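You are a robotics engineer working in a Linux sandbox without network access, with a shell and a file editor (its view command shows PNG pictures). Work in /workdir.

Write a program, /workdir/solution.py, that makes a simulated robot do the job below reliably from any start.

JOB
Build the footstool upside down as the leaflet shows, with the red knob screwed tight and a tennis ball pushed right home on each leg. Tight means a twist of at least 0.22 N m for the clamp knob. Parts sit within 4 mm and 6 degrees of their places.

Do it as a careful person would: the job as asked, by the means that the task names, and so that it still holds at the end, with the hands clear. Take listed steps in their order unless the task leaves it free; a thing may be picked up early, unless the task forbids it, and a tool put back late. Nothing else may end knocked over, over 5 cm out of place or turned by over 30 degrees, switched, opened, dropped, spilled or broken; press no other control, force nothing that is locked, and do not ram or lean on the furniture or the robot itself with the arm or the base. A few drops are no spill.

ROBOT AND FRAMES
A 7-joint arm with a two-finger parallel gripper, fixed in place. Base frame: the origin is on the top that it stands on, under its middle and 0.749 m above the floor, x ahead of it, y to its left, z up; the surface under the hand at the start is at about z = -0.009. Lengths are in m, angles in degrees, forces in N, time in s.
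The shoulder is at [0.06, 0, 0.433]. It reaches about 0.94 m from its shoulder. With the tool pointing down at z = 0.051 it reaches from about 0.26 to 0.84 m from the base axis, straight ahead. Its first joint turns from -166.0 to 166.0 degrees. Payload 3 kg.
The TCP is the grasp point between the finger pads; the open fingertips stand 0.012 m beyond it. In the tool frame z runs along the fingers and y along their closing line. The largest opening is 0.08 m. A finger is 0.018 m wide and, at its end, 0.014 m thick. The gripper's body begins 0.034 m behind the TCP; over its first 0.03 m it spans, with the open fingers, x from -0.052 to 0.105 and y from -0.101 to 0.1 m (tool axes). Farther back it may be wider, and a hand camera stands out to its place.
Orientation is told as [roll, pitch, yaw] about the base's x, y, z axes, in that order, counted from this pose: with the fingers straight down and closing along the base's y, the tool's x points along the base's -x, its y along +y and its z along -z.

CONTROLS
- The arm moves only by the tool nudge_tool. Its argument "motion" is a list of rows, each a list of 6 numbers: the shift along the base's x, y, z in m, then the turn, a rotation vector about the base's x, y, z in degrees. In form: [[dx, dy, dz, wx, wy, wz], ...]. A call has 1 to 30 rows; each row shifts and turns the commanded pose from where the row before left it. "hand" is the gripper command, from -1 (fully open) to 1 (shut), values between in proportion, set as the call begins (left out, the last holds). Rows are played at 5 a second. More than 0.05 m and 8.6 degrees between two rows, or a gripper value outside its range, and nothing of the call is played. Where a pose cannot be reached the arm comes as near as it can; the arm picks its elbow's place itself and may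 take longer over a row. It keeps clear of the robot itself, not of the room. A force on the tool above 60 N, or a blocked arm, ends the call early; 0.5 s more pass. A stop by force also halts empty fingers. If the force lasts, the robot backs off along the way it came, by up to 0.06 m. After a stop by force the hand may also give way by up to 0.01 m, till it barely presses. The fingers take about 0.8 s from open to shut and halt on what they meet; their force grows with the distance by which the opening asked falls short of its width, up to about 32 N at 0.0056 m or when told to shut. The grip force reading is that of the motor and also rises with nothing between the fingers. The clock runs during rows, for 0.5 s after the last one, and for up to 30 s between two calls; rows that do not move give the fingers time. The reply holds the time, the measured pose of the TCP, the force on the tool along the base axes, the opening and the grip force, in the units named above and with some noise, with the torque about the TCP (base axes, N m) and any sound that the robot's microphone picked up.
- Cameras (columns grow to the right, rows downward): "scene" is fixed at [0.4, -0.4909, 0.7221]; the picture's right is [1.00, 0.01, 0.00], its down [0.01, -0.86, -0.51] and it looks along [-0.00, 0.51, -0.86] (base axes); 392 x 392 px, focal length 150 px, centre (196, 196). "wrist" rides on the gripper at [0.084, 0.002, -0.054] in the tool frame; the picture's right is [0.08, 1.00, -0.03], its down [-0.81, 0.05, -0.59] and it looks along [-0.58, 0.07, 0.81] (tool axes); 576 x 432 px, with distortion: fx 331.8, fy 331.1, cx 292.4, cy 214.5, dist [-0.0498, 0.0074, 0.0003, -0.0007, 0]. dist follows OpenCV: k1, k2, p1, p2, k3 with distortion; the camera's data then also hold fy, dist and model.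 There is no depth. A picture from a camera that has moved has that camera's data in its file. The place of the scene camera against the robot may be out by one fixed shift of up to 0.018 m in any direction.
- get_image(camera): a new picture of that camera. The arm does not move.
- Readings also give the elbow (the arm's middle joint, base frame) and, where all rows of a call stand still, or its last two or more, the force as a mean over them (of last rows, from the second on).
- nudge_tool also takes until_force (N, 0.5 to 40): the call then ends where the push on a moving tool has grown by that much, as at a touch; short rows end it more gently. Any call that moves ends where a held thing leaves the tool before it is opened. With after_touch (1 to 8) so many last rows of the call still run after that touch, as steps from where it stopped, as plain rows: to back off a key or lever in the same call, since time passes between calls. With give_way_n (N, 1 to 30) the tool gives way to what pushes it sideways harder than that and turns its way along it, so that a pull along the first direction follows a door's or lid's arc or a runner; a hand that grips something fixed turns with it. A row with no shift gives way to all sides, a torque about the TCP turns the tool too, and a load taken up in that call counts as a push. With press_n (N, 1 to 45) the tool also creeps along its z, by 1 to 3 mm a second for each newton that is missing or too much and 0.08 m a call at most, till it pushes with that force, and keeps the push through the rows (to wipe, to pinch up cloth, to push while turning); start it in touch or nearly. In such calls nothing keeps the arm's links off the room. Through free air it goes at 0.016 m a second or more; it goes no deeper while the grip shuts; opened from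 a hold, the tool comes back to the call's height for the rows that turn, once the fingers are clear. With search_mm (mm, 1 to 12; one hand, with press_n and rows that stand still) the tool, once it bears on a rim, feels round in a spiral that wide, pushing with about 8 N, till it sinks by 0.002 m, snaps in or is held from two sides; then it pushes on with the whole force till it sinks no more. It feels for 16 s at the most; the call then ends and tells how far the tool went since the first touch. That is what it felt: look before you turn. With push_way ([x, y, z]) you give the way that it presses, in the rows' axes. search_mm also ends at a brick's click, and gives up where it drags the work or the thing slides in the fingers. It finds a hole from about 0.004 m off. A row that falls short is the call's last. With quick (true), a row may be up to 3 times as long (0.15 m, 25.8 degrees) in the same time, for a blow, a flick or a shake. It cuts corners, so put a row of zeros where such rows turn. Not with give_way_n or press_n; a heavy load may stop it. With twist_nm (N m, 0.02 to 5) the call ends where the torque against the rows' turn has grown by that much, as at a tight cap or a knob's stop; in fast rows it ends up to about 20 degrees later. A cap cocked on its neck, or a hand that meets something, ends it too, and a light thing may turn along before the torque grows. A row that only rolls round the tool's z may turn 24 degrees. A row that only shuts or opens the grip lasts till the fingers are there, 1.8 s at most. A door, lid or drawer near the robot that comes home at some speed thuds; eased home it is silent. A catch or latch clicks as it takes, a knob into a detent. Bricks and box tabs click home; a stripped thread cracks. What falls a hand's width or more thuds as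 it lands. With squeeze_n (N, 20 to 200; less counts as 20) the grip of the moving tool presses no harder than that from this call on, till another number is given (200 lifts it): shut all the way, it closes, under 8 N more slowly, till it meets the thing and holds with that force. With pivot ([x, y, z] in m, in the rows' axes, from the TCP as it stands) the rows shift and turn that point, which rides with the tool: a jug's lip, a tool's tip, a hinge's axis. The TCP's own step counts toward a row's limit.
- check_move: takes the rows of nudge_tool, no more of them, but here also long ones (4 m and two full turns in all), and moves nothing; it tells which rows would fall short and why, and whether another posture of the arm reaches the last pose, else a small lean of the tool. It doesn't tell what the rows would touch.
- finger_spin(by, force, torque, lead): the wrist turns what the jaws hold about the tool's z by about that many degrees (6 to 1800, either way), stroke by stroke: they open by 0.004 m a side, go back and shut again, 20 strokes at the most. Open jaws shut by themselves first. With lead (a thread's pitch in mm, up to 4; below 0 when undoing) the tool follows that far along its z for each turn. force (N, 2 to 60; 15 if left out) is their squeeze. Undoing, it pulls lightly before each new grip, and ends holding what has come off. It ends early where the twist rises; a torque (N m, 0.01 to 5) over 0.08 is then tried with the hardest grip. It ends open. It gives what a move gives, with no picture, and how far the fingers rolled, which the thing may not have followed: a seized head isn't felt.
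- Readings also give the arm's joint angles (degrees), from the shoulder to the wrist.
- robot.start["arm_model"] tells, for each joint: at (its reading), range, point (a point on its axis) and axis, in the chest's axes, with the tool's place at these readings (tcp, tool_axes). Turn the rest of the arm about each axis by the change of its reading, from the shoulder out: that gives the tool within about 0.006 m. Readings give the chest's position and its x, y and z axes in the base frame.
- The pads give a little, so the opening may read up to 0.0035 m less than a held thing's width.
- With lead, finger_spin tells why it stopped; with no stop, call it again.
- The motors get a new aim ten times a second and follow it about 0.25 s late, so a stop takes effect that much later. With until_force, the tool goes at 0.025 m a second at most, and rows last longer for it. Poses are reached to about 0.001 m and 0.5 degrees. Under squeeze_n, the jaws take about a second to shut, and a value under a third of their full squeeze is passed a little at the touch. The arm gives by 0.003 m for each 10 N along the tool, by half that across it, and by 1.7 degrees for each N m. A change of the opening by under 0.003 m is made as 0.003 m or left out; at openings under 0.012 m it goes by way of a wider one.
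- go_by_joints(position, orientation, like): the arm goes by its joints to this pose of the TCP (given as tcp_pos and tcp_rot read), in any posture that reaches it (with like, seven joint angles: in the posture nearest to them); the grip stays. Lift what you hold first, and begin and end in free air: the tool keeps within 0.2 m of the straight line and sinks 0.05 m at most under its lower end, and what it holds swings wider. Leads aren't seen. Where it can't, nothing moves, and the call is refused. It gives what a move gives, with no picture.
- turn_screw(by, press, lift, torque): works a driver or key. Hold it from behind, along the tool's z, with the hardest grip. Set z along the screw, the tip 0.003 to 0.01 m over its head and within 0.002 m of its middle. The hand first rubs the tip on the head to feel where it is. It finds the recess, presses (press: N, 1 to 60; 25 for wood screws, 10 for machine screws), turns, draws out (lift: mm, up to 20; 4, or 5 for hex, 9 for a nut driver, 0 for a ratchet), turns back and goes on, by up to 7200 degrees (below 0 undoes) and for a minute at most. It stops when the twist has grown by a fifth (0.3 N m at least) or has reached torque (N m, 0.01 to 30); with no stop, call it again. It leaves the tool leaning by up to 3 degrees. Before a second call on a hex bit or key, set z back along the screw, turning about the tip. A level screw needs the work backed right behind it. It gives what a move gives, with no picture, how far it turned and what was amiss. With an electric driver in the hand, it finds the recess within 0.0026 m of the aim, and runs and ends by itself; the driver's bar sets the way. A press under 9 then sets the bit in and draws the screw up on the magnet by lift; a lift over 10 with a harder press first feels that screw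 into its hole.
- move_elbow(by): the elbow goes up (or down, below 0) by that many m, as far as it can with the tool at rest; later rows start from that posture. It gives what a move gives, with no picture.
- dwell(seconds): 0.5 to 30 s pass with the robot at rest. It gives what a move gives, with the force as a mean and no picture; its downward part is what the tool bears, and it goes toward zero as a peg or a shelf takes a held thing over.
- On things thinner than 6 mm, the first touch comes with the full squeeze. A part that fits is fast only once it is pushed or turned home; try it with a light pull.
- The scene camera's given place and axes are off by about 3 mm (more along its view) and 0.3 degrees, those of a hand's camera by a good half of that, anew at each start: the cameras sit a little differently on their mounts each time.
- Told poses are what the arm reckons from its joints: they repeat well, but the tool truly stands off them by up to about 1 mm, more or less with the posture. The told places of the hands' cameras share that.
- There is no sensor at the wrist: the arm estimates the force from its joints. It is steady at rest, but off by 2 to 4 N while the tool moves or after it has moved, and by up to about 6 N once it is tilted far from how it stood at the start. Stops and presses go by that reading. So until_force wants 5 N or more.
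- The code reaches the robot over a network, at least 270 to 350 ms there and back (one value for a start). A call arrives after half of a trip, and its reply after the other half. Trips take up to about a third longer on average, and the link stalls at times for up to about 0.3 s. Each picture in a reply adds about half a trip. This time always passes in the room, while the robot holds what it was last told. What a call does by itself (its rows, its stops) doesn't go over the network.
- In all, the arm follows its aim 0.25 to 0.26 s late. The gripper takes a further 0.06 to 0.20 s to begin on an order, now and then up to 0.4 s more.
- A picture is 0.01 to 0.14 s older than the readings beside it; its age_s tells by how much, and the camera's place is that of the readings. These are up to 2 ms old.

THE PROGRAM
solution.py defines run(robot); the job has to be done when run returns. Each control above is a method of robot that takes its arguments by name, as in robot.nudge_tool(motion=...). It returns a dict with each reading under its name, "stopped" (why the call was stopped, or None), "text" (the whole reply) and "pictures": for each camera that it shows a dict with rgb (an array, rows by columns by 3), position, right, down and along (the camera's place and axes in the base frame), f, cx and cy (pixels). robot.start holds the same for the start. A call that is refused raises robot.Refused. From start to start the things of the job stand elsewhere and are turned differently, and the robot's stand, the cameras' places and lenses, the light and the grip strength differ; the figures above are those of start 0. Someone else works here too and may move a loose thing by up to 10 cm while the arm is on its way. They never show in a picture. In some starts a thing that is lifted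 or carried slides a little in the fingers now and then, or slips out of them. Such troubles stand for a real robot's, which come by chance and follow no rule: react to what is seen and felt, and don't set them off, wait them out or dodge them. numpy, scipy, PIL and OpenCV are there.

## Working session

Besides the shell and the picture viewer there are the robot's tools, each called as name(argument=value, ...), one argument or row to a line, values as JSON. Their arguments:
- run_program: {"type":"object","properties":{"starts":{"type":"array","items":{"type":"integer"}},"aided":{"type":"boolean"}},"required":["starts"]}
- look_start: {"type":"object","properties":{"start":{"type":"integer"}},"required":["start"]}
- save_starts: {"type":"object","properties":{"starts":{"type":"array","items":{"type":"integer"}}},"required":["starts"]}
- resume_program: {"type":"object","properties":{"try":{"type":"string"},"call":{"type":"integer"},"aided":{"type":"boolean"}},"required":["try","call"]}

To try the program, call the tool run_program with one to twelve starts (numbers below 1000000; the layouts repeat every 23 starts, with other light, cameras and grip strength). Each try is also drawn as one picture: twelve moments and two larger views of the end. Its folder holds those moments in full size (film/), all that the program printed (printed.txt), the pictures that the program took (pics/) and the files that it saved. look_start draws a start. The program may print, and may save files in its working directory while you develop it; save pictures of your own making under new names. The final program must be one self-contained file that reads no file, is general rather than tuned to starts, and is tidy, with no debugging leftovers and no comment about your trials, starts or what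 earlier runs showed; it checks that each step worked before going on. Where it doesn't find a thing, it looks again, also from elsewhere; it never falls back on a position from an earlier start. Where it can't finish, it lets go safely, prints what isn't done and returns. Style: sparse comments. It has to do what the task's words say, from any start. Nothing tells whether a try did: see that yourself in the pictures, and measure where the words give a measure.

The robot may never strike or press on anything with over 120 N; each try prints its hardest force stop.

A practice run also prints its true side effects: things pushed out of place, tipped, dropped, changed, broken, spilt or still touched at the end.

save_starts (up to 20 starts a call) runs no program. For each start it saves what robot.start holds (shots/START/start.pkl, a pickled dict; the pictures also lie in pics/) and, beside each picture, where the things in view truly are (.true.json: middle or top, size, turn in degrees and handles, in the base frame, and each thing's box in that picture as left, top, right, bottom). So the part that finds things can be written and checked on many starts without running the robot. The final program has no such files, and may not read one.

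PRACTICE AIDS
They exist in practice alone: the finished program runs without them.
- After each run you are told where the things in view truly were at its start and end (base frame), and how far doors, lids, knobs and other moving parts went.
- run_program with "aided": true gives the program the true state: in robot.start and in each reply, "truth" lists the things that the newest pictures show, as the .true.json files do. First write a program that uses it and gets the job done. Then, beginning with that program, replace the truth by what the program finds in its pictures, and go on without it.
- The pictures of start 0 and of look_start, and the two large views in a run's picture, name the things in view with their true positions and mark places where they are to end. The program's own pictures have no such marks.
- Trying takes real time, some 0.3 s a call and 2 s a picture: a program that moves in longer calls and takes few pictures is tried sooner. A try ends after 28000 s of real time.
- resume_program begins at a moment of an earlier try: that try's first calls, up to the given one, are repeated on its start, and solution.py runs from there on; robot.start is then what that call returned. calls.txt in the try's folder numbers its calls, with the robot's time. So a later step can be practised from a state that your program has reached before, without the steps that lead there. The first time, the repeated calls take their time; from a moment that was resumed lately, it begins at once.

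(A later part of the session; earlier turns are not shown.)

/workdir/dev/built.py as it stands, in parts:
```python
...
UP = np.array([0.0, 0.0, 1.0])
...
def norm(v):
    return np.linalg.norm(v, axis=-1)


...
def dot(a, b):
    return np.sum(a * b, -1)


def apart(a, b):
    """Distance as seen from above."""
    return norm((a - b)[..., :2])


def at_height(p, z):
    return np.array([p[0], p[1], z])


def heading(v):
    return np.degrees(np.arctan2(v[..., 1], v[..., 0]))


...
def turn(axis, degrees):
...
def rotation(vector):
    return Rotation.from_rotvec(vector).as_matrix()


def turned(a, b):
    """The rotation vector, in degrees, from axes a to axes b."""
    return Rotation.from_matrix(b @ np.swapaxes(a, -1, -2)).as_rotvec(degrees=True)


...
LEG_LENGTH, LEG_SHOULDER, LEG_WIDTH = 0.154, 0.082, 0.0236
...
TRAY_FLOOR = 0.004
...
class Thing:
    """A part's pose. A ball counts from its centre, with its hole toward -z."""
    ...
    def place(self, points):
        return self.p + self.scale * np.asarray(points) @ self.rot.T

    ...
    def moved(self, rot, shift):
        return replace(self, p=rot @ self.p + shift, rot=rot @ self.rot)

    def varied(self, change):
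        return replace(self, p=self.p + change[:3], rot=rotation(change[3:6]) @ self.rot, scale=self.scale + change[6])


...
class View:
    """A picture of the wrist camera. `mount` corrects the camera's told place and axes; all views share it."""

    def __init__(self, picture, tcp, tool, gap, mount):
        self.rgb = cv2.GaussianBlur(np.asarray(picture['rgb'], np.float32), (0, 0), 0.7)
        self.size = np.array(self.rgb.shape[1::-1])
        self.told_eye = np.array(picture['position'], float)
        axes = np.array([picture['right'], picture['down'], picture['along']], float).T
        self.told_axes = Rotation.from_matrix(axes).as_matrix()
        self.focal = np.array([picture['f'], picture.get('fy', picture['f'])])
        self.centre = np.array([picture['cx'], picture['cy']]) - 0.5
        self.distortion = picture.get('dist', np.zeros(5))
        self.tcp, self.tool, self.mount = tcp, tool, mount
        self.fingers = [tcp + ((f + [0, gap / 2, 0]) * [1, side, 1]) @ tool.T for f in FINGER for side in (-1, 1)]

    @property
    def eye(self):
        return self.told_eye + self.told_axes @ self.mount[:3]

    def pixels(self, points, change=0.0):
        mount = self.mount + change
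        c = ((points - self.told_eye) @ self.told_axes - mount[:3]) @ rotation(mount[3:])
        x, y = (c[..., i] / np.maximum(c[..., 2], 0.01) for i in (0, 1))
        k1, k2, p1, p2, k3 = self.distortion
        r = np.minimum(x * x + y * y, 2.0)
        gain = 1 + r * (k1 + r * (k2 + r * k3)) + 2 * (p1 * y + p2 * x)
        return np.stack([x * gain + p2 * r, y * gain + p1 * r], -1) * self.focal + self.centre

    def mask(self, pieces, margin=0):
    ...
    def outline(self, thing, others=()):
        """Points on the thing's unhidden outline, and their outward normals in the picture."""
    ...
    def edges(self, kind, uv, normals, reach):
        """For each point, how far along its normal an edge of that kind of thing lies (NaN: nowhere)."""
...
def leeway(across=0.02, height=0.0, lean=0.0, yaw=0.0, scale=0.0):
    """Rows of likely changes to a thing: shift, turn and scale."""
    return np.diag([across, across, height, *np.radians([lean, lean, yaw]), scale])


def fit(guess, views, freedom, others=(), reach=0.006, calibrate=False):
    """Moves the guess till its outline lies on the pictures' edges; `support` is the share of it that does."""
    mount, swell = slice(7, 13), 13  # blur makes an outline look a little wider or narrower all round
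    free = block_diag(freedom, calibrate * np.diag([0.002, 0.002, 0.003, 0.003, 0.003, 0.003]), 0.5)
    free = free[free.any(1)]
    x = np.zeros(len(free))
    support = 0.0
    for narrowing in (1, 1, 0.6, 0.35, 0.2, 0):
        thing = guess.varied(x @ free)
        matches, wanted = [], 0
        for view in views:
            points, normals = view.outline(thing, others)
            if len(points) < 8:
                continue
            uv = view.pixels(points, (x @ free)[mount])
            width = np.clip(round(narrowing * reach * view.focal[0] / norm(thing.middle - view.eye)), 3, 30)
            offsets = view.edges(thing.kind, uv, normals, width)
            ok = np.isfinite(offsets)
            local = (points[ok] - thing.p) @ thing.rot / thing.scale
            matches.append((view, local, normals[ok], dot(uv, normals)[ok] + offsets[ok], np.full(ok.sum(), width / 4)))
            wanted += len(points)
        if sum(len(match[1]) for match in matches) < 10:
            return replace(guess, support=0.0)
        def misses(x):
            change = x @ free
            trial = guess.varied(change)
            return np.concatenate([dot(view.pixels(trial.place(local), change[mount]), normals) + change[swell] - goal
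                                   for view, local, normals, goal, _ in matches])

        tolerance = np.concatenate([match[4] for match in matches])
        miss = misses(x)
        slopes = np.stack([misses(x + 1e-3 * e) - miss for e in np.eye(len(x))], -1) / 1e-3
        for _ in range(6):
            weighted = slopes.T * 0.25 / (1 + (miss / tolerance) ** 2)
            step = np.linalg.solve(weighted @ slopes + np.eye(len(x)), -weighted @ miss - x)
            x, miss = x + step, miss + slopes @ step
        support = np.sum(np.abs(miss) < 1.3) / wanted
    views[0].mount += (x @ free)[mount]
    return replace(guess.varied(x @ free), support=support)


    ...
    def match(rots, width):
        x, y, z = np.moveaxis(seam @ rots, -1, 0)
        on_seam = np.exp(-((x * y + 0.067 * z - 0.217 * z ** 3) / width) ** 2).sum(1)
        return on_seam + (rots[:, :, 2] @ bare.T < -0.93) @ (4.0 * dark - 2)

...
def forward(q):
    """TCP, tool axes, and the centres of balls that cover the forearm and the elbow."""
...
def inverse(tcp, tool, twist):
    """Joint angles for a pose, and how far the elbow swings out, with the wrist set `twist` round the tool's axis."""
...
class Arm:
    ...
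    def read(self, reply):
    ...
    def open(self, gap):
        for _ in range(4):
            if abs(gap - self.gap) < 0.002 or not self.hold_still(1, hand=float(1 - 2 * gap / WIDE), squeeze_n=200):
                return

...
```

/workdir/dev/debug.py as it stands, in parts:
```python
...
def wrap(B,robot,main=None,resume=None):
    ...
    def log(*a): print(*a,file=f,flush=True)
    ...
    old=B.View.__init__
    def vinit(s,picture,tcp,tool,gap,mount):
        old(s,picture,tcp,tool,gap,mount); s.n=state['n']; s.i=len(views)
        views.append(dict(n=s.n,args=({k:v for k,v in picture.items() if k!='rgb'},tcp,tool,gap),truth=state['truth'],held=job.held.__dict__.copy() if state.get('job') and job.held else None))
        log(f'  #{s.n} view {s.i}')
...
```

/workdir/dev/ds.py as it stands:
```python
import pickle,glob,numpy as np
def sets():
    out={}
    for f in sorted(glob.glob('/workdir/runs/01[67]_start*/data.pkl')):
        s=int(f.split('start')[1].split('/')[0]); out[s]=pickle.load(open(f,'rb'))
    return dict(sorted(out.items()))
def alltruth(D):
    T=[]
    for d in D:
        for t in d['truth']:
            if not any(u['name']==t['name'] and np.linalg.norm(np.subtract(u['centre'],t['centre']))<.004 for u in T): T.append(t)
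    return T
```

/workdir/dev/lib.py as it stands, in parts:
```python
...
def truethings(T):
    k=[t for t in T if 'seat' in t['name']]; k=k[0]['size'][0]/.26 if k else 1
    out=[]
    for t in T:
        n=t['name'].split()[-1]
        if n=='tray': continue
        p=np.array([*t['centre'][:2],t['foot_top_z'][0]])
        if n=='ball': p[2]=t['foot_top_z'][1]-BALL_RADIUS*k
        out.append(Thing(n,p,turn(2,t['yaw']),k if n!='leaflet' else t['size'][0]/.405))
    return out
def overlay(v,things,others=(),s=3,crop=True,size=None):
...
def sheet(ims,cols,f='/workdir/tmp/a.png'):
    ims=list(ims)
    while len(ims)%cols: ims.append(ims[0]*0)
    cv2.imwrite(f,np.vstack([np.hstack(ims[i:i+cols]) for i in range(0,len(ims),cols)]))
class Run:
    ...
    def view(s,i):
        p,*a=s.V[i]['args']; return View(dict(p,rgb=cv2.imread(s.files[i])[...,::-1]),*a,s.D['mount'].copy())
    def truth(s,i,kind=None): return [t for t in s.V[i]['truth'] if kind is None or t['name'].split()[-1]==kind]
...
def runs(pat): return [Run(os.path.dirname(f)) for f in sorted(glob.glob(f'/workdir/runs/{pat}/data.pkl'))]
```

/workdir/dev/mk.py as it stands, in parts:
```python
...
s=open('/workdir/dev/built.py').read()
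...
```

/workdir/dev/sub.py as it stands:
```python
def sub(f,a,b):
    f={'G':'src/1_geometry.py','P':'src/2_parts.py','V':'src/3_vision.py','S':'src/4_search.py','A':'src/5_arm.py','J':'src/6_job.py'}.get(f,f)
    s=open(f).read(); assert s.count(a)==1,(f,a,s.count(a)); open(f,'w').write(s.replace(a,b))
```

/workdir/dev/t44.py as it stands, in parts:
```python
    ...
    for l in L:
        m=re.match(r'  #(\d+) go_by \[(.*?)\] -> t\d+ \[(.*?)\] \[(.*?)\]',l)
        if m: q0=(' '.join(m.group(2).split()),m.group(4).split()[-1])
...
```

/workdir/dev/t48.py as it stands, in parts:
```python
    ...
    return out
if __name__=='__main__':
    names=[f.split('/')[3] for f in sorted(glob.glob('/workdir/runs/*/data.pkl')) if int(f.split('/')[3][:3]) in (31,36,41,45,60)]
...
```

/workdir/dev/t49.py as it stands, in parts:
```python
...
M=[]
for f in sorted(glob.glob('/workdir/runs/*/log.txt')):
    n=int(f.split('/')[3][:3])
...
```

```bash
cd /workdir/dev && cat > t50.py <<'E'
from lib import *
R=Run('060_start305'); idx=[i for i,v in enumerate(R.V) if v['n']<=41]
mount=np.zeros(6); W=[R.view(i) for i in range(len(R.V)) if R.V[i]['n']<=250]
for w in W: w.mount=mount
def rep(s,WW): 
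    print(s.p*1e3,round(s.scale,4),round(s.support,3),mount*1e3)
    o=[]
    for i,v in enumerate(WW):
        P,N=v.outline(s)
        if len(P)>8:
            e=v.edges('seat',v.pixels(P),N,3); ok=np.isfinite(e); d=np.linalg.lstsq(np.c_[N[ok],np.ones(ok.sum())],e[ok],rcond=None)[0]
            o.append(f"{R.V[i]['n']}:{len(P)}/{np.mean(np.abs(e)<1.3):.2f}{d[:2].round(1)} age{R.V[i]['args'][0].get('age_s')}")
    print('  ',*o)
V=[W[i] for i in idx]
mount[:]=R.D['mount']; rep(replace(R.seat,p=np.array([.4583,.2673,-.0056])),V)
for k in range(2):
    mount[:]=0; s=fit(R.seat,V,leeway(height=.01,yaw=5,scale=.03),reach=.01,calibrate=True) if k==0 else fit(R.seat,[w for w,v in zip(W,R.V) if v['n']<165 and not v['held']],leeway(height=.01,yaw=5,scale=.03),reach=.01,calibrate=True); rep(s,V)
sheet([overlay(v,[s],size=(420,420)) for v in V if len(v.outline(s)[0])>8][-9:],3)
E
python3 t50.py
```

```text
[458.3 267.3  -5.6] 0.9639 1.0 [  2.9    0.2    0.38  -0.32 -10.14   0.88]
   1:101/0.39[-1.6 -1.3] age0.048 4:59/1.00[-0.3 -0.6] age0.038 6:73/1.00[ 0.5 -0. ] age0.027 8:67/1.00[0.2 0.1] age0.021 10:78/0.99[0.6 0.1] age0.036 12:69/1.00[0.2 0.1] age0.02 14:76/0.99[ 0.5 -0.1] age0.026 16:76/0.99[0.1 0.8] age0.029 18:73/1.00[ 0.4 -0.3] age0.022 22:62/1.00[0.1 0. ] age0.021 26:12/1.00[ 0.7 -0.2] age0.021 31:71/0.31[-2.2  1.3] age0.029 33:84/0.37[-1.9 -1.1] age0.028 37:210/1.00[-0.   0.3] age0.051 39:223/1.00[-0.1 -0.1] age0.031 41:236/1.00[-0.2 -0.2] age0.025
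[458.32 267.29  -6.36] 0.9642 0.893 [ 2.83 -0.4   0.97 -1.32 -9.9   0.65]
   1:101/0.46[-1.6 -1.1] age0.048 4:58/1.00[-0.2 -0.4] age0.038 6:73/1.00[0.5 0. ] age0.027 8:68/1.00[0.2 0.2] age0.021 10:80/0.99[0.7 0.1] age0.036 12:71/1.00[0.3 0.2] age0.02 14:77/0.99[ 0.6 -0.1] age0.026 16:76/0.97[0.2 0.8] age0.029 18:75/1.00[ 0.5 -0.3] age0.022 22:63/1.00[ 0.2 -0.1] age0.021 26:13/1.00[ 0.5 -0.1] age0.021 31:70/0.39[-1.5  1.3] age0.029 33:85/0.32[-1.5 -1.5] age0.028 37:210/1.00[0.  0.3] age0.051 39:221/1.00[-0.1 -0.1] age0.031 41:235/1.00[-0.2 -0.1] age0.025
[458.16 267.4   -5.75] 0.9659 0.844 [ 2.94  0.36  0.03 -0.14 -9.78  0.76]
   1:100/0.49[-1.6 -1. ] age0.048 4:58/1.00[-0.5 -0.7] age0.038 6:73/1.00[0.5 0. ] age0.027 8:70/1.00[0.2 0.1] age0.021 10:82/0.99[0.6 0.2] age0.036 12:71/1.00[0.3 0.2] age0.02 14:76/1.00[0.7 0. ] age0.026 16:77/0.99[0.5 0.8] age0.029 18:74/1.00[ 0.7 -0.2] age0.022 22:65/1.00[ 0.5 -0.1] age0.021 26:13/1.00[ 0.9 -0.3] age0.021 31:71/0.38[-2.   1.1] age0.029 33:85/0.36[-1.6 -1.3] age0.028 37:211/1.00[0.3 0.6] age0.051 39:222/1.00[-0.2 -0. ] age0.031 41:235/1.00[ 0.3 -0. ] age0.025
```

View /workdir/tmp/a.png

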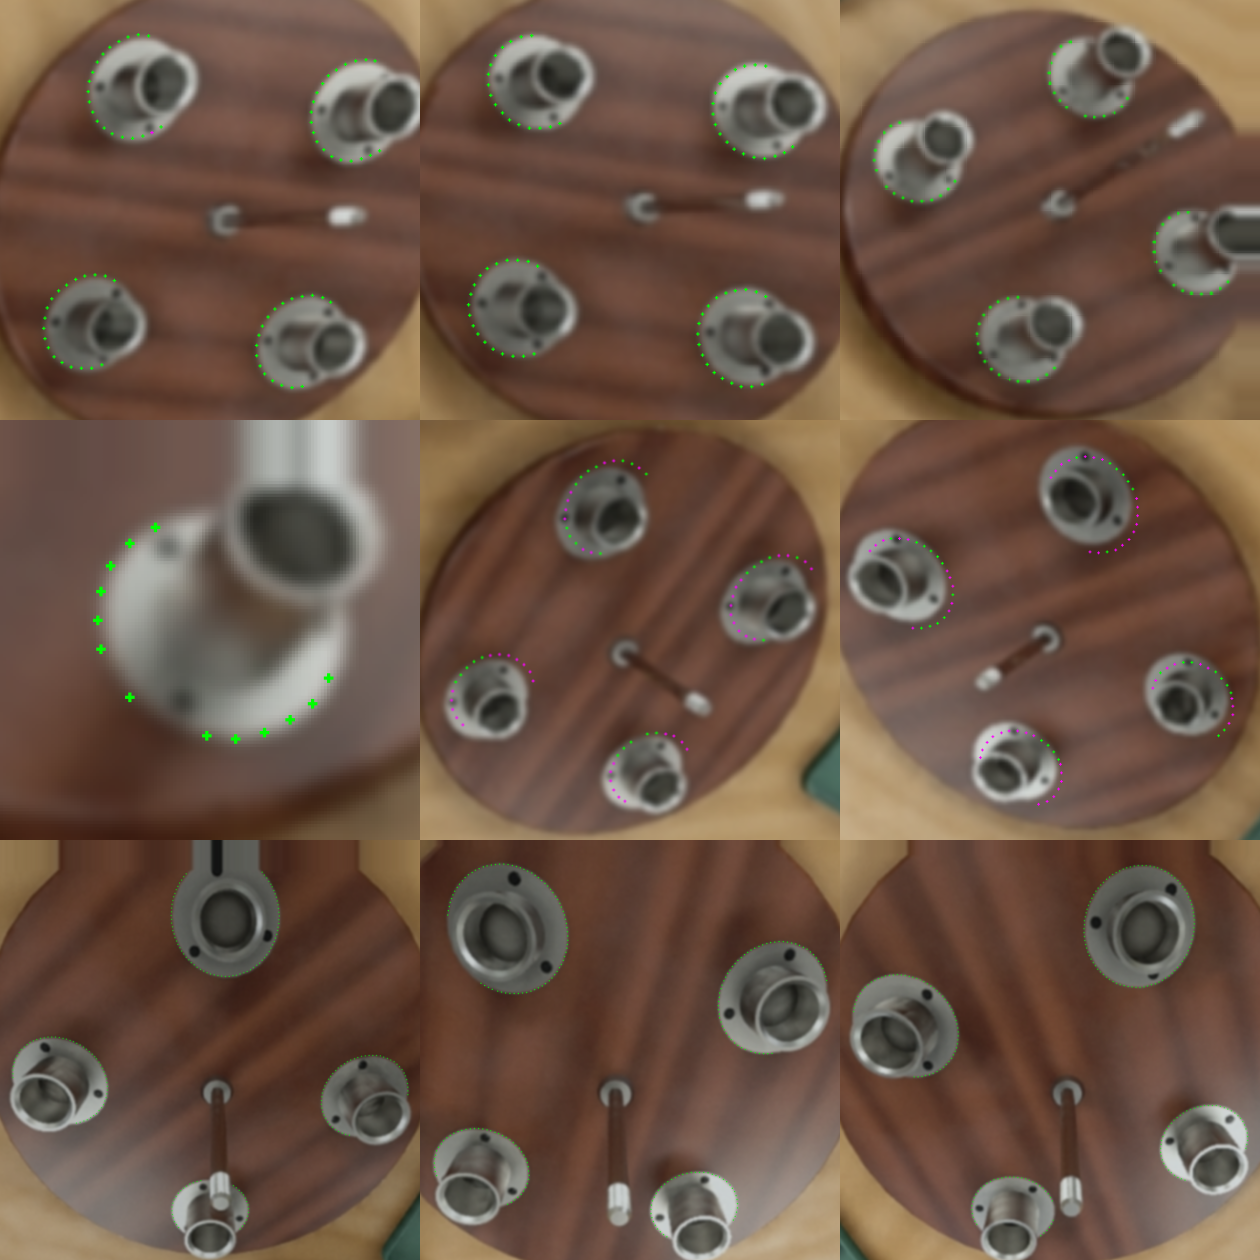

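```bash
cd /workdir/dev
cat > t51.py <<'E'
from lib import *
import sys
from scipy.optimize import least_squares
for name in sys.argv[1:]:
    R=Run(name); n0=min(k for k in R.D['saves']); idx=[i for i,v in enumerate(R.V) if v['n']<=n0+9]
    M=[]
    base=replace(R.seat)
    for i in idx:
        v=R.view(i)
        if len(v.outline(base)[0])<40: continue
        s=fit(base,[v],leeway(.01,.003,yaw=1),reach=.008)
        P,N=v.outline(s); uv=v.pixels(P); e=v.edges('seat',uv,N,3); ok=np.abs(e)<1.3
        v.mount=np.zeros(6)
        M.append((R.V[i]['n'],v,(P[ok]-s.p)@s.rot/s.scale,N[ok],dot(uv,N)[ok]+e[ok],v.focal.copy(),v.centre.copy()))
    for extra in ('','f','c','fc'):
        def res(x,split=False):
            t=base.varied(np.r_[x[:3],0,0,x[3:5]]); o=[]
            for n,v,L,N,g,f0,c0 in M:
                v.focal=f0*(1+x[12]*('f' in extra)); v.centre=c0+1e3*x[13:15]*('c' in extra)
                o.append(dot(v.pixels(t.place(L),x[5:11]),N)+x[11]-g)
            return o if split else np.concatenate(o+[x[12:]])
        r=least_squares(res,np.zeros(15),x_scale='jac'); x=r.x
        print(name,extra,'rms',np.sqrt(np.mean(r.fun**2)).round(3),(base.p+x[:3])*1e3,'mount',x[5:11]*1e3,x[12:]*1e3)
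        if extra=='': print('   ',*[f"{m[0]}:{np.linalg.lstsq(np.c_[m[3],np.ones(len(o))],o,rcond=None)[0][:2].round(1)}" for m,o in zip(M,res(x,True))])
E
python3 t51.py 060_start305 060_start236 060_start302; cat ../runs/060_start305/pics/000_wrist.json 2>/dev/null | head -c 600
```

```text
060_start305  rms 0.889 [458.25 267.47  -8.47] mount [ 2.3  -2.06  2.72 -3.78 -7.92 -0.55] [0. 0. 0.]
    1:[1.3 0.6] 4:[-0.5 -0.2] 6:[-1. -0.] 8:[-0.6 -0.6] 10:[-1.1 -0.1] 12:[-0.6 -0.4] 14:[-1.1  0.2] 16:[-0.6 -0.8] 18:[-1.2  0.6] 22:[-0.7  0.5] 31:[ 2.5 -1.9] 33:[1.8 1.8] 37:[-0.1 -0.5] 39:[0.2 0.3] 41:[-0.1  0.1]
060_start305 f rms 0.888 [458.25 267.47  -8.52] mount [ 2.29 -2.16  3.08 -3.94 -7.92 -0.56] [-0.69  0.    0.  ]
060_start305 c rms 0.877 [458.26 267.44  -8.2 ] mount [ 2.55 -1.84  2.29 -5.38 -4.38 -0.47] [0.   1.61 0.66]
060_start305 fc rms 0.877 [458.26 267.44  -8.19] mount [ 2.55 -1.83  2.26 -5.39 -4.38 -0.47] [0.05 1.61 0.67]
060_start236  rms 0.201 [457.32 267.27  -4.67] mount [ 1.12  1.65  0.62 -3.11  0.96  2.12] [0. 0. 0.]
    1:[ 0.1 -0.1] 6:[-0.1 -0.1] 8:[0.2 0.1] 10:[-0.2  0.2] 12:[0.1 0. ] 14:[-0.  0.] 16:[ 0. -0.] 18:[-0.2 -0.1] 22:[-0.3  0.1] 31:[-0.1 -0.1] 33:[ 0.2 -0. ] 36:[-0.2  0.1] 38:[0.  0.1] 40:[ 0.1 -0.1]
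060_start236 f rms 0.2 [457.32 267.27  -4.66] mount [ 1.12  1.73  0.38 -2.95  0.97  2.12] [0.54 0.   0.  ]
060_start236 c rms 0.198 [457.32 267.27  -4.54] mount [ 1.1   1.82  0.36 -4.37  0.73  2.11] [ 0.   -0.13  0.59]
060_start236 fc rms 0.197 [457.32 267.27  -4.53] mount [ 1.11  1.91  0.1  -4.3   0.81  2.12] [ 0.56 -0.1   0.63]
060_start302  rms 0.248 [542.37 421.07  -6.89] mount [-1.71  1.75 -1.62  1.09  3.64  2.7 ] [0. 0. 0.]
    1:[-0.  -0.4] 6:[ 0. -0.] 8:[0.  0.1] 10:[ 0.5 -0.3] 12:[0.3 0.1] 29:[-0.3  0.4] 31:[ 0.  -0.2] 34:[-0.2  0.1] 36:[0.1 0.1] 38:[ 0.2 -0.1] 40:[-0.1 -0. ] 42:[-0.1  0.2]
060_start302 f rms 0.245 [542.37 421.07  -6.91] mount [-1.71  1.71 -1.23  1.08  3.64  2.69] [-1.07  0.    0.  ]
060_start302 c rms 0.245 [542.37 421.07  -7.09] mount [-1.72  1.55 -1.32  2.29  2.94  2.69] [-0.   -0.3  -0.57]
060_start302 fc rms 0.236 [542.37 421.07  -7.36] mount [-1.71  1.21 -0.05  4.38  3.06  2.64] [-2.59 -0.24 -1.51]
{"position": [0.1687, 0.3438, 0.3722], "right": [0.0629, 0.9968, 0.0501], "down": [0.8704, -0.0793, 0.4859], "along": [0.4883, 0.0131, -0.8726], "f": 341.1, "cx": 287.4, "cy": 223.6, "fy": 340.1, "dist": [-0.0041, -0.0106, 0.0018, -0.0007, 0], "model": "radial", "age_s": 0.022}
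```

```bash
cd /workdir/dev && cat > t52.py <<'E'
from lib import *
import sys
from scipy.optimize import least_squares
name=sys.argv[1]
R=Run(name); M=[]; base=replace(R.seat,p=np.array([.4575,.2675,-.005]))
for i,d in enumerate(R.V):
    if d['n']>165 or d['held']: continue
    v=R.view(i)
    if len(v.outline(base)[0])<40: continue
    s=fit(base,[v],leeway(.01,.003,yaw=1),reach=.008)
    if s.support<.9: continue
    P,N=v.outline(s); uv=v.pixels(P); e=v.edges('seat',uv,N,3); ok=np.abs(e)<1.3
    v.mount=np.zeros(6)
    M.append((d['n'],v,(P[ok]-s.p)@s.rot/s.scale,N[ok],dot(uv,N)[ok]+e[ok],uv.mean(0)))
def res(x,use):
    t=base.varied(np.r_[x[:3],0,0,x[3:5]])
    return [dot(v.pixels(t.place(L),x[5:11]),N)+x[11]-g for n,v,L,N,g,_ in use]
for sel in ((1,31,33,37,39,41),):
    r=least_squares(lambda x:np.concatenate(res(x,[m for m in M if m[0] in sel])),np.zeros(12),x_scale='jac'); x=r.x
    print(sel,'rms',np.sqrt(np.mean(r.fun**2)).round(3),(base.p+x[:3])*1e3,'mount',x[5:11]*1e3)
    for m,o,o0 in zip(M,res(x,M),res(x*0,M)):
        f=lambda o:np.linalg.lstsq(np.c_[m[3],np.ones(len(o))],o,rcond=None)[0][:2].round(1)
        v=m[1]; print(m[0],f(o),'raw',f(o0),'uv',m[5].round(),'d',round(float(norm(v.told_eye-base.p)),2),'cam in tool',(v.told_eye-v.tcp)@v.tool*1e3,'yaw',round(float(heading(-v.tool[:,0]))))
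E
python3 t52.py 060_start305
```

```text
(1, 31, 33, 37, 39, 41) rms 0.378 [458.32 267.32  -2.22] mount [ 0.62  1.03 -3.98 -4.11  1.4  -8.2 ]
1 [-1. -0.] raw [0.2 1.3] uv [230. 274.] d 0.48 cam in tool [ 89.7    3.51 -50.48] yaw 0
4 [-2.9 -4. ] raw [-2.7  0. ] uv [ 46. 101.] d 0.8 cam in tool [ 89.54   4.25 -50.47] yaw 100
6 [-4.6 -3.6] raw [-3.3  0.3] uv [ 91. 271.] d 0.75 cam in tool [ 89.6    3.8  -50.62] yaw 85
8 [-3.1 -2.4] raw [-2.1 -0.1] uv [178. 215.] d 0.71 cam in tool [ 89.39   4.13 -50.31] yaw 60
10 [-4.4 -2.8] raw [-2.4  0.2] uv [218. 348.] d 0.69 cam in tool [ 89.73   3.41 -50.6 ] yaw 51
12 [-3.1 -0.9] raw [-2.  -0.1] uv [339. 219.] d 0.7 cam in tool [ 89.41   3.9  -50.11] yaw 20
14 [-4.5 -1.7] raw [-2.4 -0.2] uv [364. 334.] d 0.68 cam in tool [ 89.41   3.64 -50.6 ] yaw 17
16 [-3.2  0.5] raw [-3.  -0.2] uv [483. 119.] d 0.76 cam in tool [ 89.69   4.02 -50.29] yaw -20
18 [-4.8 -0.1] raw [-3.4  0.1] uv [479. 246.] d 0.75 cam in tool [ 89.95   3.7  -50.44] yaw -17
22 [-3.5  1.1] raw [-3.7  0.8] uv [514. 111.] d 0.85 cam in tool [ 89.61   3.47 -50.66] yaw -51
31 [ 0.2 -0.6] raw [ 1.1 -0.6] uv [424. 139.] d 0.71 cam in tool [ 90.11   3.33 -50.09] yaw 90
33 [0.4 0.5] raw [-0.2  2.4] uv [148. 108.] d 0.67 cam in tool [ 89.91   3.84 -50.55] yaw -45
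37 [ 0.  -0.3] raw [-0.2 -0.3] uv [269. 142.] d 0.26 cam in tool [ 89.63   3.48 -50.59] yaw -66
39 [0.  0.2] raw [2.1 0.8] uv [269. 139.] d 0.26 cam in tool [ 89.63   3.83 -50.65] yaw 79
41 [0.1 0.1] raw [0.  1.7] uv [279. 136.] d 0.26 cam in tool [ 89.87   3.74 -50.72] yaw -136
105 [-1.9 -1.9] raw [-0.6  0.3] uv [197. 193.] d 0.33 cam in tool [ 89.67   3.87 -50.57] yaw 40
107 [-0.2 -1. ] raw [0.4 0. ] uv [222.  88.] d 0.38 cam in tool [ 89.65   3.48 -50.36] yaw 60
109 [1.2 0.4] raw [1.5 1.4] uv [357. 134.] d 0.4 cam in tool [ 89.7    3.85 -50.59] yaw -165
112 [-0.1  0.8] raw [0.  0.9] uv [250. 174.] d 0.42 cam in tool [ 89.81   3.31 -50.73] yaw -45
117 [-0.3 -0.7] raw [0.3 0.2] uv [201. 128.] d 0.37 cam in tool [ 89.6    3.95 -50.76] yaw 30
119 [ 1.  -0.3] raw [1.5 0.8] uv [346.  94.] d 0.37 cam in tool [ 89.39   4.02 -50.69] yaw 165
121 [-0.1 -2.3] raw [ 0.5 -1.1] uv [262. 102.] d 0.5 cam in tool [ 89.61   3.12 -50.74] yaw 90
123 [-0.   1.1] raw [0.4 2.1] uv [261. 205.] d 0.55 cam in tool [ 89.69   3.18 -50.72] yaw -45
125 [2.5 0.8] raw [2.7 1.1] uv [338. 127.] d 0.5 cam in tool [ 89.89   3.73 -50.7 ] yaw 180
128 [-3.1 -3.8] raw [-2.9  0.2] uv [ 46. 100.] d 0.8 cam in tool [ 89.29   3.61 -50.52] yaw 100
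130 [-4.5 -3.8] raw [-3.2  0.2] uv [ 90. 273.] d 0.75 cam in tool [ 89.87   4.17 -50.58] yaw 85
132 [-3.  -2.5] raw [-2.1 -0.1] uv [176. 215.] d 0.71 cam in tool [ 89.37   3.55 -50.81] yaw 60
134 [-4.5 -2.8] raw [-2.5  0.2] uv [218. 348.] d 0.69 cam in tool [ 89.53   4.13 -50.94] yaw 51
136 [-3.1 -1. ] raw [-2.  -0.2] uv [339. 219.] d 0.7 cam in tool [ 89.56   3.87 -50.87] yaw 20
138 [-4.8 -1.5] raw [-2.6 -0.1] uv [362. 334.] d 0.68 cam in tool [ 89.42   3.87 -50.62] yaw 17
140 [-3.   0.8] raw [-2.8  0.1] uv [482. 118.] d 0.76 cam in tool [ 89.61   3.73 -50.51] yaw -20
142 [-4.6 -0.1] raw [-3.2  0. ] uv [481. 244.] d 0.75 cam in tool [ 89.48   3.56 -50.4 ] yaw -17
146 [-3.5  1.1] raw [-3.7  0.8] uv [517. 107.] d 0.85 cam in tool [ 89.68   3.48 -50.33] yaw -51
```

```bash
cd /workdir/dev && cat > t53.py <<'E'
from lib import *
import sys,re
from scipy.optimize import least_squares
from multiprocessing import Pool
def qs(R):
    Q={};q=None
    for l in open(R.dir+'/log.txt'):
        m=re.match(r'  #(\d+) go_by \[(.*?)\]',l)
        if m: q=np.array(m.group(2).split(),float)
        m=re.match(r'  #(\d+) view (\d+)',l)
        if m and q is not None and norm(forward(q)[0]-R.V[int(m.group(2))]['args'][1])<.03: Q[int(m.group(2))]=q
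    return Q
def effects(v,q):
    tcp,tool,_=forward(q+np.degrees(1e-4)*np.vstack([np.zeros(7),np.eye(7)[1:6]]))
    w=np.radians(turned(tool[:1],tool[1:]))/1e-4; d=(tcp[1:]-tcp[0])/1e-4+np.cross(w,v.told_eye-tcp[0])
    return np.vstack([np.eye(6),np.hstack([d@v.told_axes,w@v.told_axes])])
def one(name):
    R=Run(name); Q=qs(R); M=[]; S=R.D['saves']; L=open(R.dir+'/log.txt').read().split('\n')
    i=max(j for j,l in enumerate(L) if l.startswith(' CAL')); nv=int(L[i-1].split()[-1])
    base=Thing(**R.D['stocks'][1]['seat'])
    for i in range(nv+1):
        if i not in Q: continue
        v=R.view(i)
        if len(v.outline(base)[0])<40: continue
        s=fit(base,[v],leeway(.01,.003,yaw=1),reach=.008)
        if s.support<.9: continue
        P,N=v.outline(s); uv=v.pixels(P); e=v.edges('seat',uv,N,3); ok=np.abs(e)<1.3
        v.mount=np.zeros(6)
        M.append((effects(v,Q[i]),v,(P[ok]-s.p)@s.rot/s.scale,N[ok],dot(uv,N)[ok]+e[ok]))
    o=name
    for sj in (1e-6,.003):
        sig=np.r_[.02,.02,.01,.1,.03,.5,.002,.002,.003,.003,.003,.003,[sj]*5]
        def res(x):
            y=x*sig; t=base.varied(np.r_[y[:3],0,0,y[3:5]])
            return np.concatenate([.5*(dot(v.pixels(t.place(L),y[6:]@E),N)+y[5]-g) for E,v,L,N,g in M]+[x])
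        r=least_squares(res,np.zeros(17)); y=r.x*sig
        o+=f" | {2*np.sqrt(np.mean(r.fun[:-17]**2)):.2f} z{(base.p[2]+y[2])*1e3:.1f} {(y[6:12 if sj<1e-4 else 17]*1e3).round(1)}"
    z=[t['foot_top_z'][0] for v in R.V for t in v['truth'] if 'seat' in t['name']][0]
    return re.sub(' +',' ',o+f' ztrue {z*1e3}')
if __name__=='__main__':
    for o in Pool(3).map(one,[r.name for r in runs(sys.argv[1])]): print(o)
E
time python3 t53.py '060*'
```

```text
060_start231 | 0.18 z-1.7 [1.5 0.4 2.5 1.5 1.4 0.1] | 0.16 z-2.1 [ 1.4 0.4 2.5 1.8 1.8 0.8 0.2 0.1 0.2 -0.4 -0.8] ztrue -3.0
060_start236 | 0.20 z-4.8 [ 1.1 1.6 0.6 -3.2 0.9 2.1] | 0.19 z-5.3 [ 1.2 1.3 0.8 -3.2 0.6 2.3 -0.4 -1.1 0.1 -0.2 -0.5] ztrue -5.0
060_start300 | 0.24 z-2.6 [ 0.1 1.9 0.1 0.7 0.2 -3.5] | 0.19 z-2.9 [ 0.3 1.4 0.1 0. -0.5 -4.9 -1.3 0.1 -0.4 0.8 0.6] ztrue -3.0
060_start301 | 0.25 z-3.7 [ 0.5 2.4 0.3 1.9 3.9 -4.2] | 0.21 z-4.8 [ 0.6 1.7 0.8 1.2 3.6 -4.7 -0.3 -4. -1.1 -0.5 0.2] ztrue -5.0
060_start302 | 0.25 z-8.7 [-1.6 0.7 -0.5 0.3 3.5 1.7] | 0.21 z-9.7 [-1.4 0.4 0.2 0.4 2.6 1.2 0.9 0. 0.2 1. -1.2] ztrue -9.0
060_start303 | 0.16 z-4.0 [-0.4 1.8 -2.5 1. 0.1 3.5] | 0.15 z-4.1 [-0.5 1.6 -2.4 0.8 0.3 3.6 0.1 -0.3 -0.6 -0.3 0.4] ztrue -3.0
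060_start304 | 0.37 z1.0 [ 0.8 1.6 -1.3 -0.9 -5.8 -0.9] | 0.19 z-2.0 [ 0.8 0.9 -0.4 1.3 -5.8 -0.2 0.6 1.2 1.6 0. -4.8] ztrue -2.0
060_start305 | 0.87 z-7.5 [ 2.3 -1.4 2. -2.8 -8.1 -0.1] | 0.20 z-4.2 [ 0.7 0.1 0. -2.1 -1.1 2.6 -2. 0.6 0.2 -5.8 2.9] ztrue -5.0
060_start306 | 0.22 z-9.7 [-1.7 -1. -1.4 0.5 0.7 -1. ] | 0.21 z-9.5 [-1.6 -0.7 -1.5 1. 0.2 -1.2 0.3 -1.2 0.4 0.2 -0.2] ztrue -9.0
060_start38 | 0.32 z-0.2 [ 0.6 0.8 -3.5 -2.2 -1. -5.5] | 0.22 z-3.0 [ 0.1 -0.3 -2.5 -2.1 0.2 -3.2 1. -1.4 -2.4 -1.8 -1.3] ztrue -3.0
real	0m11.211s
user	0m20.783s
sys	0m0.480s
```

```bash
cd /workdir/dev && cat > t54.py <<'E'
from t53 import *
def eff(v,q,full):
    tcp,tool,_=forward(q+np.degrees(1e-4)*np.vstack([np.zeros(7),np.eye(7)[1:6]]))
    w=np.radians(turned(tool[:1],tool[1:]))/1e-4; J=(tcp[1:]-tcp[0])/1e-4; d=full*J+np.cross(w,v.told_eye-tcp[0])
    return np.vstack([np.eye(6),np.hstack([d@v.told_axes,w@v.told_axes])]),J
def two(name):
    R=Run(name); Q=qs(R); M=[]; L=open(R.dir+'/log.txt').read().split('\n')
    i=max(j for j,l in enumerate(L) if l.startswith(' CAL')); nv=int(L[i-1].split()[-1])
    base=Thing(**R.D['stocks'][1]['seat'])
    for i in range(nv+1):
        if i not in Q: continue
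        v=R.view(i)
        if len(v.outline(base)[0])<40: continue
        s=fit(base,[v],leeway(.01,.003,yaw=1),reach=.008)
        if s.support<.9: continue
        P,N=v.outline(s); uv=v.pixels(P); e=v.edges('seat',uv,N,3); ok=np.abs(e)<1.3
        v.mount=np.zeros(6)
        M.append((Q[i],v,(P[ok]-s.p)@s.rot/s.scale,N[ok],dot(uv,N)[ok]+e[ok]))
    T=[t for v in R.V for t in v['truth'] if 'seat' in t['name']][0]; tp=np.r_[T['centre'][:2],T['foot_top_z'][0]]
    o=[]
    for sj,full,tie in ((1e-6,1,0),(.003,1,0),(.003,0,0),(.003,1,1)):
        sig=np.r_[.02,.02,.01,.1,.03,.5,.002,.002,.003,.003,.003,.003,[sj]*5]; EJ=[eff(m[1],m[0],full) for m in M]
        def res(x):
            y=x*sig; t=base.varied(np.r_[y[:3],0,0,y[3:5]])
            return np.concatenate([.5*(dot(v.pixels(t.place(L),y[6:]@E[0]),N)+y[5]-g) for E,(_,v,L,N,g) in zip(EJ,M)]+[x,tie*y[12:]@EJ[-1][1]/.0006])
        r=least_squares(res,np.zeros(17)); y=r.x*sig
        o.append([2*np.sqrt(np.mean(r.fun[:-20]**2)),*(base.p+y[:3]-tp)*1e3,(base.scale*(1+y[4])-T['size'][0]/.26)*100,*y[12:]@EJ[-1][1]*1e3,*y[12:]*1e3])
    return o
if __name__=='__main__':
    names=[r.name for p in ('031*','036*','041*','045*','057*','060*') for r in runs(p)]
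    O=np.array(Pool(3).map(two,names)); print(len(O)); print('mean\n',O.mean(0)); print('std\n',O.std(0)); print('max\n',np.abs(O).max(0))
E
time python3 t54.py
```

```text
60
mean
 [[ 0.25 -0.06 -0.04  0.04  0.16  0.    0.    0.   -0.    0.   -0.   -0.   -0.  ]
 [ 0.2   0.04 -0.1  -0.23  0.21  0.1  -0.05  0.03  0.05 -0.14 -0.11 -0.28 -0.21]
 [ 0.21 -0.02 -0.1  -0.14  0.18  0.19 -0.01  0.05 -0.04  0.2  -0.1  -0.22 -0.13]
 [ 0.21 -0.01 -0.07 -0.17  0.19  0.04 -0.01  0.    0.03 -0.04 -0.02 -0.26 -0.24]]
std
 [[0.09 0.46 0.56 1.28 0.31 0.   0.   0.   0.   0.   0.   0.   0.  ]
 [0.02 0.63 0.84 0.86 0.16 0.51 0.51 0.4  0.96 1.05 1.06 1.04 1.1 ]
 [0.03 0.42 0.58 1.15 0.3  0.42 0.47 0.3  0.48 1.32 0.48 1.5  0.47]
 [0.02 0.46 0.68 0.88 0.2  0.27 0.26 0.23 0.64 0.49 0.65 1.   1.07]]
max
 [[0.87 1.26 1.47 2.96 0.78 0.   0.   0.   0.   0.   0.   0.   0.  ]
 [0.25 2.7  1.84 3.11 0.71 2.07 1.26 0.81 2.45 3.99 2.48 5.81 4.84]
 [0.29 1.15 1.58 3.03 0.76 1.43 1.18 1.09 1.56 3.46 1.43 8.03 1.43]
 [0.25 1.19 1.43 2.84 0.71 0.72 0.67 0.51 1.81 2.07 1.7  5.85 4.65]]
real	1m22.647s
user	2m39.058s
sys	0m1.629s
```

```bash
cd /workdir/dev && cp -r src ../tmp/src_060 && grep -n "mount\|told_" src/*.py | grep -v 3_vision; cat src/1_geometry.py | sed -n 1,92p; cat sub.py
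```

```text
src/5_arm.py:200:        self.mount = np.zeros(6)
src/5_arm.py:206:        self.sight = unit(first.told_axes @ [0, -0.1, 1]) @ self.tool
src/5_arm.py:229:        return View(picture, self.tcp, self.tool, self.gap, self.mount)
src/6_job.py:160:        self.arm.mount[:] = 0
src/6_job.py:197:        """Measures the seat, and with it the camera's mount, in pictures with the wrist turned."""
"""Builds the footstool upside down: four legs, the cross brace, the clamp knob, four tennis balls."""
from contextlib import suppress
from dataclasses import dataclass, field, replace
from functools import cached_property
from itertools import product

import cv2
import numpy as np
from scipy.linalg import block_diag
from scipy.spatial.transform import Rotation

UP = np.array([0.0, 0.0, 1.0])
DOWN = np.diag([-1.0, 1.0, -1.0])


# ---------------------------------------------------------------- geometry

def norm(v):
    return np.linalg.norm(v, axis=-1)


def unit(v):
    return v / np.maximum(norm(v), 1e-12)[..., None]


def dot(a, b):
    return np.sum(a * b, -1)


def apart(a, b):
    """Distance as seen from above."""
    return norm((a - b)[..., :2])


def at_height(p, z):
    return np.array([p[0], p[1], z])


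def heading(v):
    return np.degrees(np.arctan2(v[..., 1], v[..., 0]))


def between(a, b):
    return np.degrees(np.arccos(np.clip(dot(a, b), -1, 1)))


def turn(axis, degrees):
    a = np.radians(degrees)
    i, j = (axis + 1) % 3, (axis + 2) % 3
    m = np.zeros(np.shape(a) + (3, 3))
    m[..., axis, axis] = 1
    m[..., i, i] = m[..., j, j] = np.cos(a)
    m[..., j, i] = np.sin(a)
    m[..., i, j] = -np.sin(a)
    return m


def rotation(vector):
    return Rotation.from_rotvec(vector).as_matrix()


def turned(a, b):
    """The rotation vector, in degrees, from axes a to axes b."""
    return Rotation.from_matrix(b @ np.swapaxes(a, -1, -2)).as_rotvec(degrees=True)


def swing(a, b):
    """The shortest rotation that takes direction a to direction b."""
    return rotation(unit(np.cross(a, b) + [1e-9, 0, 0]) * np.radians(between(a, b))[..., None])


def attitude(yaw, pitch):
    """Tool axes for a yaw and a lean about the closing line."""
    return turn(2, yaw) @ turn(1, pitch) @ DOWN


def circle(radius, z=0.0, count=48, start=0.0):
    return turn(2, start + np.arange(count) * 360 / count) @ np.array([radius, 0, z])


def sphere(count):
    """Evenly spread directions."""
    i = np.arange(count)
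    return turn(2, 137.508 * i) @ turn(1, np.degrees(np.arccos(1 - 2 * i / (count - 1)))) @ UP


def batches(array, size):
    return [array[i:i + size] for i in range(0, len(array), size)]


def combinations(*axes):
    return [a.ravel() for a in np.meshgrid(*axes, indexing='ij')]
def sub(f,a,b):
    f={'G':'src/1_geometry.py','P':'src/2_parts.py','V':'src/3_vision.py','S':'src/4_search.py','A':'src/5_arm.py','J':'src/6_job.py'}.get(f,f)
    s=open(f).read(); assert s.count(a)==1,(f,a,s.count(a)); open(f,'w').write(s.replace(a,b))
```

```bash
cd /workdir/dev && cat > e1.py <<'E'
from sub import sub
sub('V','''    """A picture of the wrist camera. `mount` corrects the camera's told place and axes; all views share it."""

    def __init__(self, picture, tcp, tool, gap, mount):''','''    """A picture of the wrist camera. All views share `flaws`, the errors of the camera's mount and of joints 2 to 6."""

    def __init__(self, picture, tcp, tool, gap, q, flaws):''')
sub('V','''        self.tcp, self.tool, self.mount = tcp, tool, mount
''','''        self.tcp, self.tool, self.flaws = tcp, tool, flaws
''')
sub('V','''for side in (-1, 1)]

    @property
    def eye(self):
        return self.told_eye + self.told_axes @ self.mount[:3]

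    def pixels(self, points, change=0.0):
        mount = self.mount + change
        c = ((points - self.told_eye) @ self.told_axes - mount[:3]) @ rotation(mount[3:])
''','''for side in (-1, 1)]
        places, tools, _ = forward(q + 0.01 * np.vstack([np.zeros(7), np.eye(7)[1:6]]))
        pins = turned(tools[0], tools[1:]) / 0.01
        swings = np.stack([np.cross(pins, self.told_eye - tcp), pins], 1) @ self.told_axes
        self.effects = np.vstack([np.eye(6), swings.reshape(5, 6)])  # of each flaw on the camera, with the TCP as told
        self.strays = (places[1:] - places[0]) / np.radians(0.01)  # of the TCP; they count only while calibrating

    @property
    def eye(self):
        return self.told_eye + self.told_axes @ (self.flaws @ self.effects)[:3]

    def pixels(self, points, change=np.zeros(11)):
        off = (self.flaws + change) @ self.effects
        c = ((points - (self.told_eye + change[6:] @ self.strays)) @ self.told_axes - off[:3]) @ rotation(off[3:])
''')
sub('V','''    mount, swell = slice(7, 13), 13 ''','''    flaws, swell = slice(7, -1), -1 ''')
sub('V','''np.diag([0.002, 0.002, 0.003, 0.003, 0.003, 0.003])''','''np.diag([0.002] * 2 + [0.003] * 4 + [0.002] * 5)''')
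sub('V','''view.pixels(points, (x @ free)[mount])''','''view.pixels(points, (x @ free)[flaws])''')
sub('V','''change[mount])''','''change[flaws])''')
sub('V','''views[0].mount += (x @ free)[mount]''','''views[0].flaws += (x @ free)[flaws]''')
sub('A','self.mount = np.zeros(6)','self.flaws = np.zeros(11)')
sub('A','self.gap, self.mount)','self.gap, self.q, self.flaws)')
sub('J','self.arm.mount[:] = 0','self.arm.flaws[:] = 0')
sub('J','''and with it the camera's mount, in''','''and with it the flaws of camera and arm, in''')
sub('debug.py','''    def vinit(s,picture,tcp,tool,gap,mount):
        old(s,picture,tcp,tool,gap,mount)''','''    def vinit(s,picture,tcp,tool,gap,q,mount):
        old(s,picture,tcp,tool,gap,q,mount)''')
sub('debug.py','''tcp,tool,gap),truth''','''tcp,tool,gap),q=q,truth''')
s=open('debug.py').read().replace('arm.mount','arm.flaws').replace("job.arm.flaws[:]=S.pop('mount')","m=S.pop('mount'); job.arm.flaws[:len(m)]=m"); open('debug.py','w').write(s)
sub('lib.py','''*a,s.D['mount'].copy())''','''*a,s.q(i),np.r_[s.D['mount'],np.zeros(5)][:11])
    def q(s,i):
        if 'q' not in s.V[i]:
            import re
            q=np.array([0,0,0,135,0,40,0.])
            for l in open(s.dir+'/log.txt'):
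                m=re.match(r'  #(\\d+) go_by \\[(.*?)\\]',l)
                if m: q=np.array(m.group(2).split(),float)
                m=re.match(r'  #(\\d+) view (\\d+)',l)
                if m:
                    d=s.V[int(m.group(2))]; d['q']=q if norm(forward(q)[0]-d['args'][1])<.03 else inverse(*d['args'][1:3],np.array(0.))[0]
        return s.V[i]['q']''')
E
python3 e1.py && cat > t55.py <<'E'
from lib import *
import built as B,sys
from multiprocessing import Pool
def one(name):
    R=Run(name); V=R.V; L=open(R.dir+'/log.txt').read().split('\n')
    i=max(j for j,l in enumerate(L) if l.startswith(' CAL')); nv=int(L[i-1].split()[-1])
    fl=np.zeros(11); W=[R.view(i) for i in range(1,nv+1)]
    for w in W: w.flaws=fl
    seat=fit(Thing(**R.D['stocks'][0]['seat']),W,leeway(height=.01,yaw=5,scale=.03),reach=.01,calibrate=True); del W
    T=[t for v in V for t in v['truth'] if 'seat' in t['name']][0]; tp=np.r_[T['centre'][:2],T['foot_top_z'][0]]; k=T['size'][0]/.26
    old=Thing(**R.D['stocks'][1]['seat'])
    cal=[*(old.p-tp)*1e3,(old.scale-k)*100,*(seat.p-tp)*1e3,(seat.scale-k)*100,seat.support]; out=[]
    for i,(a,b) in enumerate(zip(V,V[1:])):
        if b['held'] and not a['held'] and b['held']['kind'] in('leg','ball'):
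            kind=b['held']['kind']; _,tcp,tool,_=a['args']; T=R.truth(i,kind); S=R.truth(i+1,'seat')
            if not T or not S: continue
            t=min(T,key=lambda t:apart(np.array(t['centre']),tcp+.06*tool[:,2]))
            if t['tilt']>3: continue
            row=[]
            for f,s in ((None,old),(fl,seat)):
                mk=lambda t:Thing(kind,np.array(t['centre'])-UP*(LEG_LENGTH/2*k if kind=='leg' else .0013),scale=s.scale)
                g=mk(t); oth=[mk(x) for x in T if x is not t]+[Thing('cup',at_height(g.p,s.p[2]+TRAY_FLOOR))]*(kind=='leg')
                W=[R.view(j) for j in (i-2,i-1,i,i+1)]
                if f is not None:
                    for w in W: w.flaws=f.copy()
                e=fit(g,W[:3],leeway(.005,.002),oth).p-g.p
                e1=fit(replace(g,p=g.p+e*UP),W[2:3],leeway(.005),oth).p-g.p
                sp=at_height(S[0]['centre'],s.p[2]); h=Thing(**b['held']).moved(b['args'][2],b['args'][1])
                es=fit(replace(s,p=sp,rot=turn(2,S[0]['yaw'])),W[3:],leeway(.003,yaw=2),[h]).p-sp
                fr=lambda e,tool:np.array([e@np.cross(tool[:,1],-UP),e@tool[:,1]])*1e3
                row+=[*fr(e,tool),*fr(es,b['args'][2]),fr(e,tool)[0]-fr(es,b['args'][2])[0],*fr(e-e1,tool),e[2]*1e3-(s.p-tp)[2]*1e3]
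            out.append(row)
    return cal,out
if __name__=='__main__':
    names=[r.name for p in ('036*','041*','045*','060*') for r in runs(p)]
    O=Pool(3).map(one,names); C=np.array([o[0] for o in O]); E=np.array(sum([o[1] for o in O],[]))
    print('cal rms',np.sqrt((C**2).mean(0)),'max',np.abs(C).max(0),C[:,-1].min())
    E=E[np.abs(E).max(1)<8]
    for e in (E[:,:8],E[:,8:]): print(len(e),'rms',np.sqrt((e**2).mean(0)),'\n  99%',np.percentile(np.abs(e),99,axis=0),'\n  max',np.abs(e).max(0))
    print(np.array(O[names.index('060_start305')][1]))
E
time python3 t55.py
```

```text
cal rms [0.47 0.59 1.23 0.35 0.57 0.78 0.74 0.26 1.  ] max [1.33 1.46 2.8  0.64 1.73 1.6  1.8  0.7  1.  ] 0.9871912168344007
307 rms [0.59 0.56 0.56 0.63 0.67 0.36 0.21 0.65] 
  99% [1.66 1.56 1.48 1.58 1.83 1.79 1.12 1.56] 
  max [2.16 2.06 1.72 2.08 2.23 2.73 1.88 2.16]
307 rms [0.55 0.54 0.53 0.6  0.63 0.3  0.19 0.71] 
  99% [1.56 1.58 1.29 1.58 1.65 1.73 0.78 1.57] 
  max [1.8  1.96 1.37 1.84 1.77 2.08 1.68 2.43]
[[-2.16  0.66  0.07 -0.69 -2.23 -2.73 -0.86  0.19 -0.3   0.19 -0.27 -0.91 -0.03 -0.7  -0.13 -0.93]
 [-1.15  1.37 -0.22 -0.97 -0.94 -0.73  0.07 -1.18 -0.27  0.24 -0.51 -1.19  0.24 -0.19  0.08 -1.26]
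 [ 0.55  0.75  0.83  1.45 -0.28 -0.07 -0.13 -0.94  1.33  0.08  0.7   1.59  0.63 -0.04 -0.07 -1.01]
 [-0.68  1.01 -1.72 -1.3   1.04 -0.01 -0.12 -0.18 -0.83  0.06 -0.87 -1.59  0.04 -0.03 -0.01 -0.8 ]]
real	2m55.288s
user	5m24.842s
sys	0m1.155s
```

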